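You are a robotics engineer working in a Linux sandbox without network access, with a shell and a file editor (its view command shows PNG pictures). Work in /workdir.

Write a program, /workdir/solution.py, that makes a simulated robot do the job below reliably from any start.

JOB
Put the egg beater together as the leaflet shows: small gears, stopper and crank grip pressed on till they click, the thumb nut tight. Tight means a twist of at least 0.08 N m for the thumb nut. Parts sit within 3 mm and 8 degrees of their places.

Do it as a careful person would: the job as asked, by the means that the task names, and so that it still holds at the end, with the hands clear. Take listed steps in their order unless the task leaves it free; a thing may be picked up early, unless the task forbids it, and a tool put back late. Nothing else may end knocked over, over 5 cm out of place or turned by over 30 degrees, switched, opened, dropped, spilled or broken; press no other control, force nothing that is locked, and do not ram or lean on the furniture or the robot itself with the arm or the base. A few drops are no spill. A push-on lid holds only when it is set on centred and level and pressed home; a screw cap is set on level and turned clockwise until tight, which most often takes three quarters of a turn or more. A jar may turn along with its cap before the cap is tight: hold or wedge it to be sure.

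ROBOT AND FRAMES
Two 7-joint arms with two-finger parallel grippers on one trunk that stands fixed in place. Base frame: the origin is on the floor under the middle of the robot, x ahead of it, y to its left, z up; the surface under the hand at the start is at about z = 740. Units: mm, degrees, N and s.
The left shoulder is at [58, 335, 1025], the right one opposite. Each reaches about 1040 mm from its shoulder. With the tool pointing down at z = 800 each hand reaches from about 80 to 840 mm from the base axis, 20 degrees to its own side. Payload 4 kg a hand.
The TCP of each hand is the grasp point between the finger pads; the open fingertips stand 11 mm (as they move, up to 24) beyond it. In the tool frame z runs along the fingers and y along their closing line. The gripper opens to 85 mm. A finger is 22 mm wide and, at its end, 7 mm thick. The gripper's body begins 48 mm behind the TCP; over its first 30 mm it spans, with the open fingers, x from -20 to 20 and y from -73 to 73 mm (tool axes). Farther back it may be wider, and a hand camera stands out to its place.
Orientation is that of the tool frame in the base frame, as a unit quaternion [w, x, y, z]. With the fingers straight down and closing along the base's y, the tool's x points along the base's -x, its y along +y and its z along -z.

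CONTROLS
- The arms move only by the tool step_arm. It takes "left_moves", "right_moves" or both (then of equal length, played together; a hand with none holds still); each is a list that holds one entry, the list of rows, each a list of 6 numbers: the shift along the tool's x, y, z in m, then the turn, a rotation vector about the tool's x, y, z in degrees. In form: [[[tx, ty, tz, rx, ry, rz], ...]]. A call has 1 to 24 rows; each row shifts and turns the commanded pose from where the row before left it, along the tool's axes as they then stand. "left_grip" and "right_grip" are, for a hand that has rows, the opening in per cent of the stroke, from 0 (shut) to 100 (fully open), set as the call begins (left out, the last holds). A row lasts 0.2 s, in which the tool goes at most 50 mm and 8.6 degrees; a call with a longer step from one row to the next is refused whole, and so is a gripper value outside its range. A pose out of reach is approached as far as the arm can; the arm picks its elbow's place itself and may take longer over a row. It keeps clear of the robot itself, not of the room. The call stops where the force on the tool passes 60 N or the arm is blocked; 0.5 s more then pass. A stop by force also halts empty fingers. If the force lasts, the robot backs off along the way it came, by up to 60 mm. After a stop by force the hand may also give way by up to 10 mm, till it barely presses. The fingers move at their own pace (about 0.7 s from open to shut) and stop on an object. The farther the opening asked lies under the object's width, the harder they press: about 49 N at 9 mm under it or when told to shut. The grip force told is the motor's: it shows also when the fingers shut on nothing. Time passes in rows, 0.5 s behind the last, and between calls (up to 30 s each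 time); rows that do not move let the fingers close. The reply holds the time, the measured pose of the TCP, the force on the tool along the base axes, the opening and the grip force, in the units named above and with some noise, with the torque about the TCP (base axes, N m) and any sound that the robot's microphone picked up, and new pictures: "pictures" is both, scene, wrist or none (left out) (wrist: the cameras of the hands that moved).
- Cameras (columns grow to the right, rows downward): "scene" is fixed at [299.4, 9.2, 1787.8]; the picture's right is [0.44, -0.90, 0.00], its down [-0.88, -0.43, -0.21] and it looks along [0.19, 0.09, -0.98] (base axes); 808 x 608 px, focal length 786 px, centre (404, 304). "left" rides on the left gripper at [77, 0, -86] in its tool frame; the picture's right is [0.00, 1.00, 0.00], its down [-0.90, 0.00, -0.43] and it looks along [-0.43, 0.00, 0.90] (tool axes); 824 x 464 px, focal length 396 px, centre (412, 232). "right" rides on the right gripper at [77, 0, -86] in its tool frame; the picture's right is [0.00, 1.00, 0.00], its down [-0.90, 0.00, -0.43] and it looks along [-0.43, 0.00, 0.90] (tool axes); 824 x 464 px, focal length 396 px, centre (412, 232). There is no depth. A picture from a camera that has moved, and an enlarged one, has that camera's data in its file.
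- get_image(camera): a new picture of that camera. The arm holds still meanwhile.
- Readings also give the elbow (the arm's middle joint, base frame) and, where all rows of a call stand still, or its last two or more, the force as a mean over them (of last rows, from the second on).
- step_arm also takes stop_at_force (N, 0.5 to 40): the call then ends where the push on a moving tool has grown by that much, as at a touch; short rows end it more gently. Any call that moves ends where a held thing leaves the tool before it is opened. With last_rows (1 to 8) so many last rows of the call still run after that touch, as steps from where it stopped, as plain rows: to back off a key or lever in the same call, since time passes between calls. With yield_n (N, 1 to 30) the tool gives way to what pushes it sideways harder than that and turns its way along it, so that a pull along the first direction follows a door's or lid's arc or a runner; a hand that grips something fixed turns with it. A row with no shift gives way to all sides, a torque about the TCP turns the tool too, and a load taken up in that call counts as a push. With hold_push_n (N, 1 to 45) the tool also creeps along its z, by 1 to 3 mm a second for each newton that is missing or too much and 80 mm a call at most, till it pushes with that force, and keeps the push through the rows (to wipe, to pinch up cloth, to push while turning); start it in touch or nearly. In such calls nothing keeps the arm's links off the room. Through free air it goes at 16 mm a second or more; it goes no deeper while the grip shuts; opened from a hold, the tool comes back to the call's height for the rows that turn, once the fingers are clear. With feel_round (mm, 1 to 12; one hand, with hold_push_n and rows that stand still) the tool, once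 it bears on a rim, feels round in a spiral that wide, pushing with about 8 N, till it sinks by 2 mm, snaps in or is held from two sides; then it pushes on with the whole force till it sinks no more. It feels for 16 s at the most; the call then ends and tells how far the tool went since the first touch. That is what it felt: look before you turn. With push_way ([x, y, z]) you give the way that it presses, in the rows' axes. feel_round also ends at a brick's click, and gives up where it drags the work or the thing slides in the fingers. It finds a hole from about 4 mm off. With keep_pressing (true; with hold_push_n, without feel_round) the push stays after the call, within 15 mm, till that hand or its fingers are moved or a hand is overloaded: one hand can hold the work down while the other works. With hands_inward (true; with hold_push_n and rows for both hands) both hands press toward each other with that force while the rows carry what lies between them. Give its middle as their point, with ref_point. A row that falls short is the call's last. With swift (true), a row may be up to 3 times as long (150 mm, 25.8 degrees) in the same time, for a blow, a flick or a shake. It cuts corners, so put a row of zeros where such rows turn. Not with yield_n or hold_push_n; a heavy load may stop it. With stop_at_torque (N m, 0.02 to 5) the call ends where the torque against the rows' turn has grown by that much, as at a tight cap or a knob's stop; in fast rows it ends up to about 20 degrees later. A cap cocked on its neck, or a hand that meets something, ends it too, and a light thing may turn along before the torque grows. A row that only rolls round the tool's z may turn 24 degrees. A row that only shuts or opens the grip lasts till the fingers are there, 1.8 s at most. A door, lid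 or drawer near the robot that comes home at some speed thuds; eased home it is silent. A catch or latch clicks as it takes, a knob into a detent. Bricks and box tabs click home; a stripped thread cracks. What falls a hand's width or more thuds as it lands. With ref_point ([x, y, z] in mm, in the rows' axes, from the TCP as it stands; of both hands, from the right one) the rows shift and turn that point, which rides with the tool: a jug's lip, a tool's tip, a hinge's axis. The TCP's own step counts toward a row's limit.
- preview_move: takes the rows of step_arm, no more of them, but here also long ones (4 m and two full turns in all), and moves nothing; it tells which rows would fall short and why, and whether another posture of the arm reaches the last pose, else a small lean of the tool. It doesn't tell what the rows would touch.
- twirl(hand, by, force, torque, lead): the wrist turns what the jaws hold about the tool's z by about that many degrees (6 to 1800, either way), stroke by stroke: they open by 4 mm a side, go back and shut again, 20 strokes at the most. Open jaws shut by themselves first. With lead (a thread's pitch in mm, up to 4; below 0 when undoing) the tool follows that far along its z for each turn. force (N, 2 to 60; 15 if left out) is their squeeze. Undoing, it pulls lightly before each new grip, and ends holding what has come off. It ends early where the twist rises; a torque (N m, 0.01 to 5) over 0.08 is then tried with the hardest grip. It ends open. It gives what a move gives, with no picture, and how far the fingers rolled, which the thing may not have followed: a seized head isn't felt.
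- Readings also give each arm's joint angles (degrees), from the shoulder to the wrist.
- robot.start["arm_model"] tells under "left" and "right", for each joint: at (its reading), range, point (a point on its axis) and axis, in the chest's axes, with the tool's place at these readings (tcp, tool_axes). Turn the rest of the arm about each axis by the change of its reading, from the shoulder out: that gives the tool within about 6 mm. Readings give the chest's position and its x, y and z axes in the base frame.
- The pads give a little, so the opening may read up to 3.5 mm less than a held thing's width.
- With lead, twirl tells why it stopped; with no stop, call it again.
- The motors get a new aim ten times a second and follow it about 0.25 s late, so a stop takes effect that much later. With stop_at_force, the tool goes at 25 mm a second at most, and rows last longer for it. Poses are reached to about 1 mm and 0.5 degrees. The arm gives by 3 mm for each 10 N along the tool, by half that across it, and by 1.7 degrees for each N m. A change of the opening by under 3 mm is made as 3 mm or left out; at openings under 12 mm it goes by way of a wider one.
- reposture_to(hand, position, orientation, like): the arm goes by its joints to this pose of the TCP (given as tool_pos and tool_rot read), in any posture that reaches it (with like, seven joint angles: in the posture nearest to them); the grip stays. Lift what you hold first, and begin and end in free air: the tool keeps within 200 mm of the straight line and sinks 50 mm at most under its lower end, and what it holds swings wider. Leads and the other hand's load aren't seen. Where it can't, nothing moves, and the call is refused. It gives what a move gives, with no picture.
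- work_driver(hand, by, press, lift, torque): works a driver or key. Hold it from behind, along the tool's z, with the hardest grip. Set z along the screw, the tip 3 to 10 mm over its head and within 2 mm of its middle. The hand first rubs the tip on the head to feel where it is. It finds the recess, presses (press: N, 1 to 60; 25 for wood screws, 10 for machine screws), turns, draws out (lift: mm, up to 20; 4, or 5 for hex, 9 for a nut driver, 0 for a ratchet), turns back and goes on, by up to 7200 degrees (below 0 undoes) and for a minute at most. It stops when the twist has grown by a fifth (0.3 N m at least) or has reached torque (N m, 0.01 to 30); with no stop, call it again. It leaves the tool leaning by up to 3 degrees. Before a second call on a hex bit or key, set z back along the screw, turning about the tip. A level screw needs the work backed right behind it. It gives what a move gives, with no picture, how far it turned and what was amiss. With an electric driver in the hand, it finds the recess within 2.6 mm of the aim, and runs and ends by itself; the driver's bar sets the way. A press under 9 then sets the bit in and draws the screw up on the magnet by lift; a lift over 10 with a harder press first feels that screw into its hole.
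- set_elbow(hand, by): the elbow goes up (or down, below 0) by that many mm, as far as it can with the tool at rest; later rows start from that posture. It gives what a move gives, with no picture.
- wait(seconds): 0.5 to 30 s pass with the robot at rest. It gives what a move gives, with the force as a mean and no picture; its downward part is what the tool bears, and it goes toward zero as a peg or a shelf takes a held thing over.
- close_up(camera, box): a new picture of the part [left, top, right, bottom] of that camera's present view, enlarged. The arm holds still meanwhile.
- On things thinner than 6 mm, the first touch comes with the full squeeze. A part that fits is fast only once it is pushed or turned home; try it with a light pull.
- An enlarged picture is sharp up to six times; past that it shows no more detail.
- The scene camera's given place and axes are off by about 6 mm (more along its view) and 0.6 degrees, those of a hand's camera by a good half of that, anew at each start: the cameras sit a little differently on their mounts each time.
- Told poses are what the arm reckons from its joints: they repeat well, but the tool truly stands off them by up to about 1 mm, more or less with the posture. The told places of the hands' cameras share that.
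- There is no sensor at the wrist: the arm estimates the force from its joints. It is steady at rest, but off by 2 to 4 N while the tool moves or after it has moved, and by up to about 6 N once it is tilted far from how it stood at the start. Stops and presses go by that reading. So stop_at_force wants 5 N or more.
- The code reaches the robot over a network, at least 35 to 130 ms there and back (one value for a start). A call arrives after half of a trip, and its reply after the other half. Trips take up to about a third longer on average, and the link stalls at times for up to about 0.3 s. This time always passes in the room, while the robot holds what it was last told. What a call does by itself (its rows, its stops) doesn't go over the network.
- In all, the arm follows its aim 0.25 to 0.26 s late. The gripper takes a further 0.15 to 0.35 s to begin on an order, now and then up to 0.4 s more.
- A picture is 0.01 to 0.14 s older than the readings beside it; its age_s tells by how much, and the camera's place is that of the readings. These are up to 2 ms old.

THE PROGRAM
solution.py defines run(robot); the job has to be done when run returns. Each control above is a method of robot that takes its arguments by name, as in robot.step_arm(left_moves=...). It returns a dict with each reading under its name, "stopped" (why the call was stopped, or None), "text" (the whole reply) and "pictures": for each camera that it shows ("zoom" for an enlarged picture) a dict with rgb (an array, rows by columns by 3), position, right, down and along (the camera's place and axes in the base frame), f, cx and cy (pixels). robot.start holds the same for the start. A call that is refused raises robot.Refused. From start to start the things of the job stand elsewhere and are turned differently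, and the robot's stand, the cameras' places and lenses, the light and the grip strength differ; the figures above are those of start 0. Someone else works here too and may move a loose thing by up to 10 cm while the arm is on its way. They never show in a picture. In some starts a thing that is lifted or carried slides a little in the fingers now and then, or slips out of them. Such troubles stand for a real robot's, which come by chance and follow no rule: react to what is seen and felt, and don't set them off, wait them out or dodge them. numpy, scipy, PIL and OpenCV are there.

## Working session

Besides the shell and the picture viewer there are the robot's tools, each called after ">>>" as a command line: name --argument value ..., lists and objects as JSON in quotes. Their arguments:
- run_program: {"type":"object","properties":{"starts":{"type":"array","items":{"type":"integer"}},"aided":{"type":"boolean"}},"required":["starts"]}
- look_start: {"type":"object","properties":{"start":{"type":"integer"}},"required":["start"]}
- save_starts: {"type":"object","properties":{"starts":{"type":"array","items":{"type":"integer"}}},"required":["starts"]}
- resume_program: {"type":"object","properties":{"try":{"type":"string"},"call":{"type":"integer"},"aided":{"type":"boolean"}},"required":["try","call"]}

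Start 0 reads:
time: 0.0
left_tool_pos: [504.6, 203.9, 1021.7]
left_tool_rot: [0.0, -0.001, 1.0, 0.0]
left_contact_force: [0.0, 0.0, 0.0]
left_moment: [0.0, 0.0, 0.0]
left_finger_gap: 85.2
left_grasp_force: 0.2
left_joint angles: [-21.8, 37.5, -68.2, 81.7, 34.7, 83.7, 134.1]
left_elbow: [289.9, 431.7, 1362.0]
right_tool_pos: [429.2, -165.9, 1102.9]
right_tool_rot: [0.001, -0.001, 1.0, 0.0]
right_contact_force: [0.0, 0.0, 0.0]
right_moment: [0.0, 0.0, 0.0]
right_finger_gap: 85.2
right_grasp_force: 0.1
right_joint angles: [-10.8, 18.0, -48.7, 80.8, 13.5, 87.1, 143.0]
right_elbow: [182.1, -361.0, 1426.1]
chest position: [-0.1, 0.1, 1024.7]
chest axes: [[1.0, 0.0004, 0.0], [-0.0004, 1.0, 0.0], [0.0, 0.0, 1.0]]
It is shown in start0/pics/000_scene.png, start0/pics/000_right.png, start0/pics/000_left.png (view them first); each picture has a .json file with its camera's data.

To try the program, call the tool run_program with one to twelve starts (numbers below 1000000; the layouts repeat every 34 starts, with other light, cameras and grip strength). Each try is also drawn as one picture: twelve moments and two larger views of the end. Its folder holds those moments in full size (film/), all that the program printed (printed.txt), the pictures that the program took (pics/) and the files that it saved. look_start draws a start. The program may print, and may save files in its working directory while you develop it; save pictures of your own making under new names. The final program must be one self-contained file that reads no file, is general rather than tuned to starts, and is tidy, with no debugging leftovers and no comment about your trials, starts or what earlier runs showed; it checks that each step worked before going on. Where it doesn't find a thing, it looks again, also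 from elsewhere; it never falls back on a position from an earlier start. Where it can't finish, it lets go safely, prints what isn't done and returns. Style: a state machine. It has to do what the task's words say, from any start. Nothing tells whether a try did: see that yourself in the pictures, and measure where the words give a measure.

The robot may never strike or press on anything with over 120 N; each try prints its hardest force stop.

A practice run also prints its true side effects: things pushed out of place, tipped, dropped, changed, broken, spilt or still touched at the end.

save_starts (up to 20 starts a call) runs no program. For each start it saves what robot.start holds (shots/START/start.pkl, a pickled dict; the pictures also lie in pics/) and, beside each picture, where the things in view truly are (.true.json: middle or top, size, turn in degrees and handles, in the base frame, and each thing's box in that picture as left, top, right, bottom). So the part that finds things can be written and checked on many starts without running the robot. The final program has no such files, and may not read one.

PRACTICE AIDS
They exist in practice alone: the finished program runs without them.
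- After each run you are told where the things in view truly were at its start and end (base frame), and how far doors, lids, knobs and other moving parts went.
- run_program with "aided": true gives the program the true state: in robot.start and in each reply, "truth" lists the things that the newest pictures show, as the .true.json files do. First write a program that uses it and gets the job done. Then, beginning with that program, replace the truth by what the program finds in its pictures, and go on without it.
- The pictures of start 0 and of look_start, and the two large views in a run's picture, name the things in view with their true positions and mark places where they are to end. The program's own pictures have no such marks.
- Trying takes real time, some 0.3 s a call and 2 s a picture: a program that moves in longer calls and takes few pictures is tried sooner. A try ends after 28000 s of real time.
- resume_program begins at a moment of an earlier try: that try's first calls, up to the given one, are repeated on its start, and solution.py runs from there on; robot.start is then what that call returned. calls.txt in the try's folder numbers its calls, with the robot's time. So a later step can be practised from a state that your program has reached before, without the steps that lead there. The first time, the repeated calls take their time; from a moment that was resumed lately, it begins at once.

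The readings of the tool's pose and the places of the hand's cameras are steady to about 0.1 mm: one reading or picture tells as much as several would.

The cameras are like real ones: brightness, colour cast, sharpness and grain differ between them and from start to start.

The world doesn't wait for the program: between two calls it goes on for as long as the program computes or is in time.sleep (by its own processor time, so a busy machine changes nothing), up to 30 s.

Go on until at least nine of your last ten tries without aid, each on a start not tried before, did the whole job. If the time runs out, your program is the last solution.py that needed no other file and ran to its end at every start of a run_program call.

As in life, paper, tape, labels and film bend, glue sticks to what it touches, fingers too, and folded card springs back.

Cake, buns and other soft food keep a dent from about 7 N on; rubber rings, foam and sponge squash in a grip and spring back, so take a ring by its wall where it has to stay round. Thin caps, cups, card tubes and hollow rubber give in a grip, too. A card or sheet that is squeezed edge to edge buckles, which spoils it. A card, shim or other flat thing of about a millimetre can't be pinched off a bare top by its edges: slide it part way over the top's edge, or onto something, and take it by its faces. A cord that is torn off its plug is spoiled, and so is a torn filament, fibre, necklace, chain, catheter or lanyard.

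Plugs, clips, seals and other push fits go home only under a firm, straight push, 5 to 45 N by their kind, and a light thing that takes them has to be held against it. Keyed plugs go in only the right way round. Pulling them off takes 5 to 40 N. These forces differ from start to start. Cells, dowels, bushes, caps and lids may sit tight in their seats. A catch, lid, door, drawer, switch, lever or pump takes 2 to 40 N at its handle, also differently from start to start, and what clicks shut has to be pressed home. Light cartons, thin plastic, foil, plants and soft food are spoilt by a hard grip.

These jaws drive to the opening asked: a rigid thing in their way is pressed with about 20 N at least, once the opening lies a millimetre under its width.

```bash
cd /workdir; ls -laR . | head -50; cat start0/pics/*.json; nproc; free -g; python3 -c "import numpy, scipy, cv2, PIL; print(numpy.__version__, scipy.__version__, cv2.__version__, PIL.__version__)"; python3 --version
```

```text
.:
total 16
drwxr-xr-x  4 agent agent 4096 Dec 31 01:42 .
drwxr-xr-x 22 root  root  4096 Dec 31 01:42 ..
drwxr-xr-x  2 agent agent 4096 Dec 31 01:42 pics
drwxr-xr-x  3 agent agent 4096 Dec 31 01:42 start0

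./pics:
total 8
drwxr-xr-x 2 agent agent 4096 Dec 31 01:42 .
drwxr-xr-x 4 agent agent 4096 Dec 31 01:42 ..

./start0:
total 12
drwxr-xr-x 3 agent agent 4096 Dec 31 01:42 .
drwxr-xr-x 4 agent agent 4096 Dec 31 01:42 ..
drwxr-xr-x 2 agent agent 4096 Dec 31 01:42 pics

./start0/pics:
total 1800
drwxr-xr-x 2 agent agent   4096 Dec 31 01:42 .
drwxr-xr-x 3 agent agent   4096 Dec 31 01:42 ..
-rw-r--r-- 1 agent agent    193 Jan  1  1970 000_left.json
-rw-r--r-- 1 agent agent 519856 Jan  1  1970 000_left.png
-rw-r--r-- 1 agent agent    194 Jan  1  1970 000_right.json
-rw-r--r-- 1 agent agent 497781 Jan  1  1970 000_right.png
-rw-r--r-- 1 agent agent    193 Jan  1  1970 000_scene.json
-rw-r--r-- 1 agent agent 802168 Jan  1  1970 000_scene.png
{"position": [427.6, 204.6, 1109.0], "right": [-0.0025, 1.0, 0.0002], "down": [0.9021, 0.0022, 0.4314], "along": [0.4314, 0.0013, -0.9021], "f": 395.7, "cx": 412.0, "cy": 232.0, "age_s": 0.027}{"position": [353.0, -165.8, 1188.4], "right": [-0.0023, 1.0, 0.0001], "down": [0.9018, 0.0021, 0.4322], "along": [0.4322, 0.0011, -0.9018], "f": 395.7, "cx": 412.0, "cy": 232.0, "age_s": 0.031}{"position": [299.4, 9.2, 1787.8], "right": [0.4426, -0.8967, 0.0], "down": [-0.8761, -0.4324, -0.2131], "along": [0.1911, 0.0943, -0.977], "f": 785.7, "cx": 404.0, "cy": 304.0, "age_s": 0.102}2
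               total        used        free      shared  buff/cache   available
Mem:               3           0           3           0           0           3
Swap:              0           0           0
2.3.5 1.16.1 4.12.0 12.3.0
Python 3.13.15
```

View /workdir/start0/pics/000_scene.png

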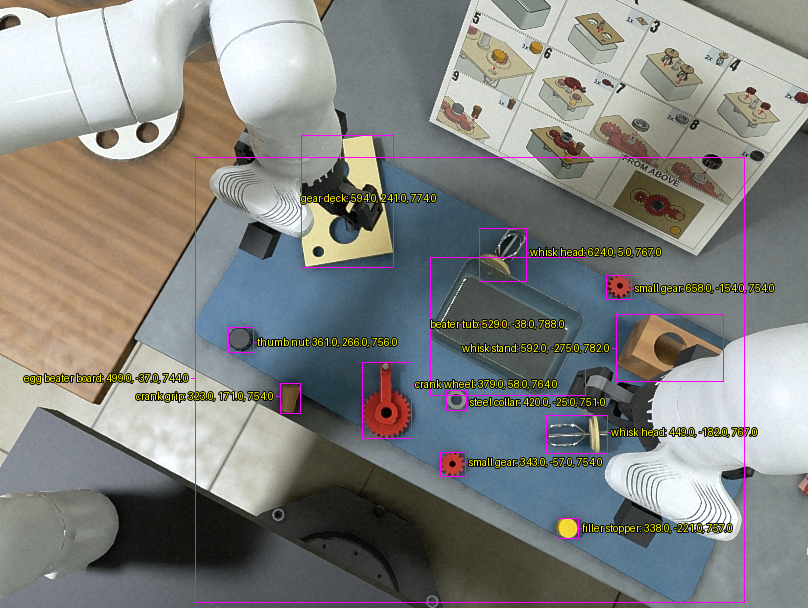

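View /workdir/start0/pics/000_right.png

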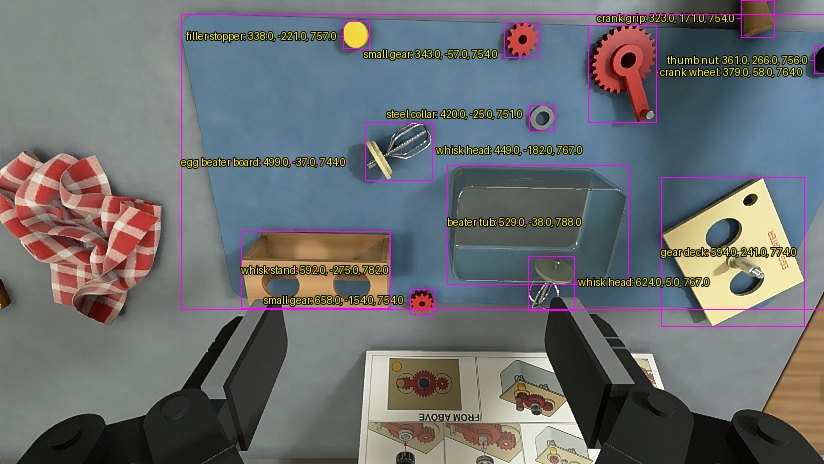

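View /workdir/start0/pics/000_left.png

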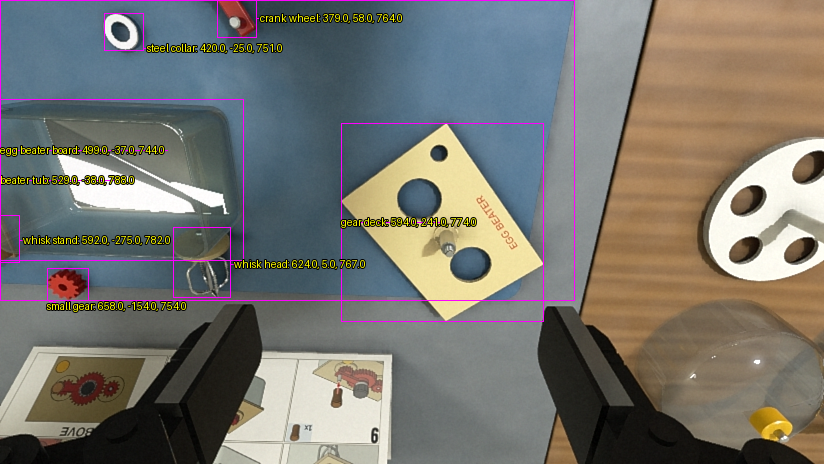

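>>> save_starts --starts '[0,1,2,3,4,5,6,7,8,9,10,11,12,13,14,15,16,17,18,19]'

```text
shots/0: start.pkl, pics/000_scene.true.json, pics/000_right.true.json, pics/000_left.true.json
shots/1: start.pkl, pics/000_scene.true.json, pics/000_right.true.json, pics/000_left.true.json
shots/2: start.pkl, pics/000_scene.true.json, pics/000_right.true.json, pics/000_left.true.json
shots/3: start.pkl, pics/000_scene.true.json, pics/000_right.true.json, pics/000_left.true.json
shots/4: start.pkl, pics/000_scene.true.json, pics/000_right.true.json, pics/000_left.true.json
shots/5: start.pkl, pics/000_scene.true.json, pics/000_right.true.json, pics/000_left.true.json
shots/6: start.pkl, pics/000_scene.true.json, pics/000_right.true.json, pics/000_left.true.json
shots/7: start.pkl, pics/000_scene.true.json, pics/000_right.true.json, pics/000_left.true.json
shots/8: start.pkl, pics/000_scene.true.json, pics/000_right.true.json, pics/000_left.true.json
shots/9: start.pkl, pics/000_scene.true.json, pics/000_right.true.json, pics/000_left.true.json
shots/10: start.pkl, pics/000_scene.true.json, pics/000_right.true.json, pics/000_left.true.json
shots/11: start.pkl, pics/000_scene.true.json, pics/000_right.true.json, pics/000_left.true.json
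shots/12: start.pkl, pics/000_scene.true.json, pics/000_right.true.json, pics/000_left.true.json
shots/13: start.pkl, pics/000_scene.true.json, pics/000_right.true.json, pics/000_left.true.json
shots/14: start.pkl, pics/000_scene.true.json, pics/000_right.true.json, pics/000_left.true.json
shots/15: start.pkl, pics/000_scene.true.json, pics/000_right.true.json, pics/000_left.true.json
shots/16: start.pkl, pics/000_scene.true.json, pics/000_right.true.json, pics/000_left.true.json
shots/17: start.pkl, pics/000_scene.true.json, pics/000_right.true.json, pics/000_left.true.json
shots/18: start.pkl, pics/000_scene.true.json, pics/000_right.true.json, pics/000_left.true.json
shots/19: start.pkl, pics/000_scene.true.json, pics/000_right.true.json, pics/000_left.true.json
```

```bash
cd /workdir; ls; ls shots shots/0 shots/0/pics; cat shots/0/pics/000_scene.true.json
```

```text
pics
shots
start0
shots:
0
1
10
11
12
13
14
15
16
17
18
19
2
3
4
5
6
7
8
9

shots/0:
pics
start.pkl

shots/0/pics:
000_left.json
000_left.png
000_left.true.json
000_right.json
000_right.png
000_right.true.json
000_scene.json
000_scene.png
000_scene.true.json
{"time_s": 0.0, "things": [{"name": "beater tub", "centre": [529.0, -38.0, 788.0], "size": [170.0, 110.0, 80.0], "yaw": -92.0, "tilt": 0, "foot_top_z": [748.0, 828.0], "box": [430, 257, 585, 395]}, {"name": "gear deck", "centre": [594.0, 241.0, 774.0], "size": [174.0, 120.0, 53.0], "yaw": -143.0, "tilt": 0, "foot_top_z": [748.0, 800.0], "box": [301, 135, 393, 267]}, {"name": "whisk head", "centre": [624.0, 5.0, 767.0], "size": [48.0, 48.0, 78.0], "yaw": -88.0, "tilt": 79, "foot_top_z": [727.0, 808.0], "box": [479, 228, 526, 281]}, {"name": "whisk head", "centre": [449.0, -182.0, 767.0], "size": [48.0, 48.0, 78.0], "yaw": 39.0, "tilt": 79, "foot_top_z":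 [727.0, 808.0], "box": [546, 415, 607, 453]}, {"name": "crank wheel", "centre": [379.0, 58.0, 764.0], "size": [95.0, 59.0, 33.0], "yaw": 28.0, "tilt": 0, "foot_top_z": [748.0, 781.0], "box": [362, 362, 411, 438]}, {"name": "steel collar", "centre": [420.0, -25.0, 751.0], "size": [26.0, 26.0, 7.0], "yaw": 99.0, "tilt": 0, "foot_top_z": [748.0, 755.0], "box": [446, 390, 466, 410]}, {"name": "small gear", "centre": [658.0, -154.0, 754.0], "size": [27.0, 27.0, 12.0], "yaw": -179.0, "tilt": 0, "foot_top_z": [748.0, 760.0], "box": [606, 275, 631, 299]}, {"name": "small gear", "centre": [343.0, -57.0, 754.0], "size": [27.0, 27.0, 12.0], "yaw": 85.0, "tilt": 0, "foot_top_z": [748.0, 760.0], "box": [440, 452, 465, 476]}, {"name": "thumb nut", "centre": [361.0, 266.0, 756.0], "size": [30.0, 30.0, 16.0], "yaw": 154.0, "tilt": 0, "foot_top_z": [748.0, 764.0], "box": [228, 327, 253, 352]}, {"name": "crank grip", "centre": [323.0, 171.0, 754.0], "size": [23.0, 23.0, 34.0], "yaw": 139.0, "tilt": 69, "foot_top_z": [734.0, 775.0], "box": [280, 383, 300, 413]}, {"name": "filler stopper", "centre": [338.0, -221.0, 757.0], "size": [24.0, 24.0, 18.0], "yaw": -103.0, "tilt": 0, "foot_top_z": [748.0, 766.0], "box": [557, 518, 578, 538]}, {"name": "egg beater board", "centre": [499.0, -37.0, 744.0], "size": [735.0, 340.0, 8.0], "yaw": -92.0, "tilt": 0, "foot_top_z": [740.0, 748.0], "box": [195, 157, 744, 602]}, {"name": "whisk stand", "centre": [592.0, -275.0, 782.0], "size": [160.0, 68.0, 69.0], "yaw": -92.0, "tilt": 0, "foot_top_z": [748.0, 817.0], "box": [616, 314, 723, 381]}]}
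```

>>> save_starts --starts '[20,21,22,23,24,25,26,27,28,29,30,31,32,33]'

```text
shots/20: start.pkl, pics/000_scene.true.json, pics/000_right.true.json, pics/000_left.true.json
shots/21: start.pkl, pics/000_scene.true.json, pics/000_right.true.json, pics/000_left.true.json
shots/22: start.pkl, pics/000_scene.true.json, pics/000_right.true.json, pics/000_left.true.json
shots/23: start.pkl, pics/000_scene.true.json, pics/000_right.true.json, pics/000_left.true.json
shots/24: start.pkl, pics/000_scene.true.json, pics/000_right.true.json, pics/000_left.true.json
shots/25: start.pkl, pics/000_scene.true.json, pics/000_right.true.json, pics/000_left.true.json
shots/26: start.pkl, pics/000_scene.true.json, pics/000_right.true.json, pics/000_left.true.json
shots/27: start.pkl, pics/000_scene.true.json, pics/000_right.true.json, pics/000_left.true.json
shots/28: start.pkl, pics/000_scene.true.json, pics/000_right.true.json, pics/000_left.true.json
shots/29: start.pkl, pics/000_scene.true.json, pics/000_right.true.json, pics/000_left.true.json
shots/30: start.pkl, pics/000_scene.true.json, pics/000_right.true.json, pics/000_left.true.json
shots/31: start.pkl, pics/000_scene.true.json, pics/000_right.true.json, pics/000_left.true.json
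shots/32: start.pkl, pics/000_scene.true.json, pics/000_right.true.json, pics/000_left.true.json
shots/33: start.pkl, pics/000_scene.true.json, pics/000_right.true.json, pics/000_left.true.json
```

```bash
cd /workdir; python3 -c "
import pickle
s=pickle.load(open('shots/0/start.pkl','rb'))
for k,v in s.items():
    if k=='pictures':
        for c,p in v.items(): print(c,{a:(b.shape if a=='rgb' else b) for a,b in p.items()})
    else: print(k,':',v)
"
```

```text
stopped : None
text : time: 0.0
left_tool_pos: [504.6, 203.9, 1021.7]
left_tool_rot: [0.0, -0.001, 1.0, 0.0]
left_contact_force: [0.0, 0.0, 0.0]
left_moment: [0.0, 0.0, 0.0]
left_finger_gap: 85.2
left_grasp_force: 0.2
left_joint angles: [-21.8, 37.5, -68.2, 81.7, 34.7, 83.7, 134.1]
left_elbow: [289.9, 431.7, 1362.0]
right_tool_pos: [429.2, -165.9, 1102.9]
right_tool_rot: [0.001, -0.001, 1.0, 0.0]
right_contact_force: [0.0, 0.0, 0.0]
right_moment: [0.0, 0.0, 0.0]
right_finger_gap: 85.2
right_grasp_force: 0.1
right_joint angles: [-10.8, 18.0, -48.7, 80.8, 13.5, 87.1, 143.0]
right_elbow: [182.1, -361.0, 1426.1]
chest position: [-0.1, 0.1, 1024.7]
chest axes: [[1.0, 0.0004, 0.0], [-0.0004, 1.0, 0.0], [0.0, 0.0, 1.0]]
time : 0.0
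left_tool_pos : [504.6, 203.9, 1021.7]
left_tool_rot : [0.0, -0.001, 1.0, 0.0]
left_contact_force : [0.0, 0.0, 0.0]
left_moment : [0.0, 0.0, 0.0]
left_finger_gap : 85.2
left_grasp_force : 0.2
left_joint angles : [-21.8, 37.5, -68.2, 81.7, 34.7, 83.7, 134.1]
left_elbow : [289.9, 431.7, 1362.0]
right_tool_pos : [429.2, -165.9, 1102.9]
right_tool_rot : [0.001, -0.001, 1.0, 0.0]
right_contact_force : [0.0, 0.0, 0.0]
right_moment : [0.0, 0.0, 0.0]
right_finger_gap : 85.2
right_grasp_force : 0.1
right_joint angles : [-10.8, 18.0, -48.7, 80.8, 13.5, 87.1, 143.0]
right_elbow : [182.1, -361.0, 1426.1]
chest position : [-0.1, 0.1, 1024.7]
chest axes : [[1.0, 0.0004, 0.0], [-0.0004, 1.0, 0.0], [0.0, 0.0, 1.0]]
scene {'position': array([ 299.4,    9.2, 1787.8]), 'right': array([ 0.4426, -0.8967,  0.    ]), 'down': array([-0.8761, -0.4324, -0.2131]), 'along': array([ 0.1911,  0.0943, -0.977 ]), 'f': 785.7, 'cx': 404.0, 'cy': 304.0, 'age_s': 0.102, 'rgb': (608, 808, 3)}
right {'position': array([ 353. , -165.8, 1188.4]), 'right': array([-2.3e-03,  1.0e+00,  1.0e-04]), 'down': array([0.9018, 0.0021, 0.4322]), 'along': array([ 0.4322,  0.0011, -0.9018]), 'f': 395.7, 'cx': 412.0, 'cy': 232.0, 'age_s': 0.031, 'rgb': (464, 824, 3)}
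left {'position': array([ 427.6,  204.6, 1109. ]), 'right': array([-2.5e-03,  1.0e+00,  2.0e-04]), 'down': array([0.9021, 0.0022, 0.4314]), 'along': array([ 0.4314,  0.0013, -0.9021]), 'f': 395.7, 'cx': 412.0, 'cy': 232.0, 'age_s': 0.027, 'rgb': (464, 824, 3)}
arm_model : {'left': {'at': [-21.77, 37.55, -68.21, 81.72, 34.73, 83.7, 134.07], 'range': [[-175.0, 175.0], [-126.0, 126.0], [-175.0, 175.0], [2.0, 145.0], [-175.0, 175.0], [-117.0, 117.0], [-175.0, 175.0]], 'point': [[60.0, 330.0, -128.4], [58.0, 335.0, 0.0], [174.7, 388.5, 166.8], [290.3, 432.1, 337.2], [431.2, 279.5, 317.9], [504.4, 203.9, 306.3], [504.4, 203.9, 138.9]], 'axis': [[0.0, 0.0, -1.0], [-0.3708, 0.9287, 0.0], [0.566, 0.226, 0.7929], [0.5461, 0.6178, -0.5658], [0.6927, -0.7128, -0.1097], [0.7172, 0.6969, 0.0006], [0.0004, 0.0004, -1.0]], 'slides': [False, False, False, False, False, False, False], 'tcp': [504.4, 203.9, -3.2], 'tool_axes': [[-1.0, -0.0019, -0.0004], [-0.0019, 1.0, 0.0004], [0.0004, 0.0004, -1.0]]}, 'right': {'at': [-10.8, 18.04, -48.65, 80.76, 13.46, 87.1, 143.02], 'range': [[-175.0, 175.0], [-126.0, 126.0], [-175.0, 175.0], [2.0, 145.0], [-175.0, 175.0], [-117.0, 117.0], [-175.0, 175.0]], 'point': [[60.0, -330.0, -128.4], [59.0, -335.3, 0.0], [121.8, -353.7, 200.0], [182.1, -361.0, 401.6], [344.5, -230.4, 392.8], [428.8, -166.5, 387.6], [428.9, -166.2, 220.1]], 'axis': [[0.0, 0.0, 1.0], [0.1874, 0.9823, 0.0], [-0.3042, 0.058, -0.9509], [-0.5774, 0.7827, 0.2325], [-0.7967, -0.6023, 0.0492], [-0.6031, 0.7977, -0.0001], [-0.0011, -0.0007, 1.0]], 'slides': [False, False, False, False, False, False, False], 'tcp': [429.0, -166.1, 78.1], 'tool_axes': [[-1.0, -0.0019, -0.0011], [-0.0019, 1.0, 0.0007], [0.0011, 0.0007, -1.0]]}}
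```

```bash
cd /workdir; mkdir -p v; python3 -c "
from PIL import Image
for k in range(3):
    W=Image.new('RGB',(808*2,608*2))
    for i in range(4):
        W.paste(Image.open(f'shots/{k*4+i+1}/pics/000_scene.png'),((i%2)*808,(i//2)*608))
    W.save(f'v/m{k}.png')
"
python3 -c "
import json,pickle
for s in range(34):
    T={}
    for c in ['scene','left','right']:
        t=json.load(open(f'shots/{s}/pics/000_{c}.true.json'))
        for x in t['things']:
            T[(x['name'],tuple(x['centre']))]=x
    st=pickle.load(open(f'shots/{s}/start.pkl','rb'))
    print(s,len(T),st['left_tool_pos'],st['right_tool_pos'])
    print('   ',' | '.join(f\"{k[0].split()[0] if k[0].split()[0] not in ('crank','whisk') else k[0]} {int(k[1][0])},{int(k[1][1])},{int(k[1][2])} y{int(x['yaw'])} t{x['tilt']}\" for k,x in sorted(T.items())))
"
```

```text
0 13 [504.6, 203.9, 1021.7] [429.2, -165.9, 1102.9]
    beater 529,-38,788 y-92 t0 | crank grip 323,171,754 y139 t69 | crank wheel 379,58,764 y28 t0 | egg 499,-37,744 y-92 t0 | filler 338,-221,757 y-103 t0 | gear 594,241,774 y-143 t0 | small 343,-57,754 y85 t0 | small 658,-154,754 y-179 t0 | steel 420,-25,751 y99 t0 | thumb 361,266,756 y154 t0 | whisk head 449,-182,767 y39 t79 | whisk head 624,5,767 y-88 t79 | whisk stand 592,-275,782 y-92 t0
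1 15 [531.8, 112.6, 1011.2] [454.8, -296.9, 1027.2]
    beater 503,-15,788 y-85 t0 | crank grip 599,-241,758 y-94 t85 | crank wheel 406,201,764 y110 t0 | egg 526,-109,744 y-91 t0 | egg 854,-83,873 y-97 t0 | egg 575,475,770 y-90 t0 | filler 367,-127,757 y160 t0 | gear 547,215,774 y-83 t0 | small 652,-95,754 y171 t0 | small 693,-269,754 y152 t0 | steel 359,-267,751 y176 t0 | thumb 659,-170,756 y82 t0 | whisk head 486,-212,767 y56 t79 | whisk head 519,-351,767 y-58 t79 | whisk stand 624,-345,782 y-91 t0
2 14 [390.1, 243.8, 1104.9] [509.0, -190.7, 1008.3]Traceback (most recent call last):
  File "<string>", line 11, in <module>
    print('   ',' | '.join(f"{k[0].split()[0] if k[0].split()[0] not in ('crank','whisk') else k[0]} {int(k[1][0])},{int(k[1][1])},{int(k[1][2])} y{int(x['yaw'])} t{x['tilt']}" for k,x in sorted(T.items())))
                ~~~~~~~~~~^^^^^^^^^^^^^^^^^^^^^^^^^^^^^^^^^^^^^^^^^^^^^^^^^^^^^^^^^^^^^^^^^^^^^^^^^^^^^^^^^^^^^^^^^^^^^^^^^^^^^^^^^^^^^^^^^^^^^^^^^^^^^^^^^^^^^^^^^^^^^^^^^^^^^^^^^^^^^^^^^^^^^^^^^^^^^^^^^^^^
  File "<string>", line 11, in <genexpr>
    print('   ',' | '.join(f"{k[0].split()[0] if k[0].split()[0] not in ('crank','whisk') else k[0]} {int(k[1][0])},{int(k[1][1])},{int(k[1][2])} y{int(x['yaw'])} t{x['tilt']}" for k,x in sorted(T.items())))
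                                                                                                                                                        ~^^^^^^^
KeyError: 'yaw'
```

View /workdir/v/m0.png

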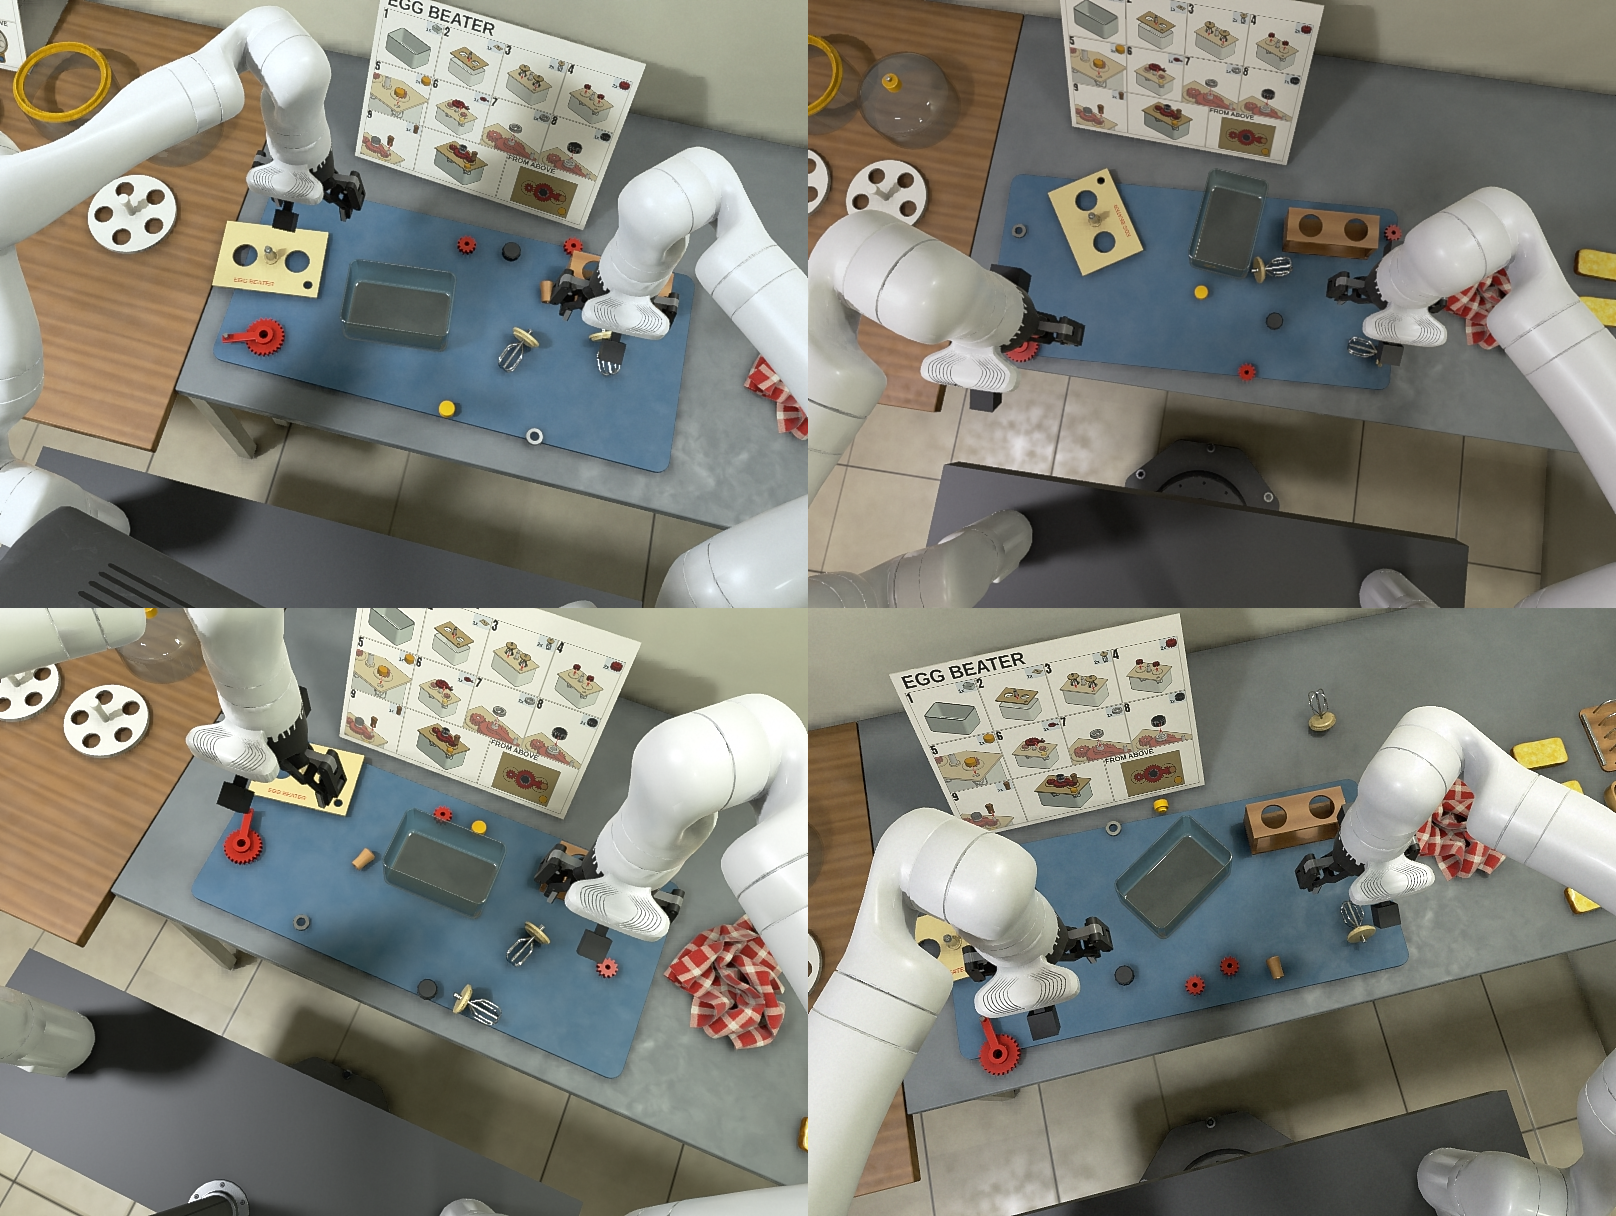

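```bash
cd /workdir; cat > lay.py <<'E'
import json,pickle,collections
short={'beater tub':'tub','gear deck':'deck','whisk head':'wh','crank wheel':'wheel','steel collar':'col','small gear':'gear','thumb nut':'nut','crank grip':'grip','filler stopper':'stop','egg beater board':'board','whisk stand':'stand'}
others=collections.defaultdict(list)
for s in range(34):
    T={}
    for c in ['scene','left','right']:
        t=json.load(open(f'shots/{s}/pics/000_{c}.true.json'))
        for x in t['things']:
            T[(x['name'],tuple(x.get('centre',x.get('top',[0,0,0]))))]=x
    st=pickle.load(open(f'shots/{s}/start.pkl','rb'))
    print(s,len(T),st['left_tool_pos'],st['right_tool_pos'], st['chest position'], st['scene']['position'])
    print('   ',' | '.join(f"{short[k[0]]} {int(k[1][0])},{int(k[1][1])},{int(k[1][2])} y{int(x.get('yaw',0))}"+(f" t{x.get('tilt')}" if x.get('tilt') else '') for k,x in sorted(T.items()) if k[0] in short))
    for k,x in T.items():
        others[k[0]].append(x)
for k,v in others.items():
    print(k,len(v),set(tuple(x.get('size',[])) for x in v), v[0])
E
python3 lay.py
```

```text
Traceback (most recent call last):
  File "/workdir/lay.py", line 11, in <module>
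    print(s,len(T),st['left_tool_pos'],st['right_tool_pos'], st['chest position'], st['scene']['position'])
                                                                                   ~~^^^^^^^^^
KeyError: 'scene'
```

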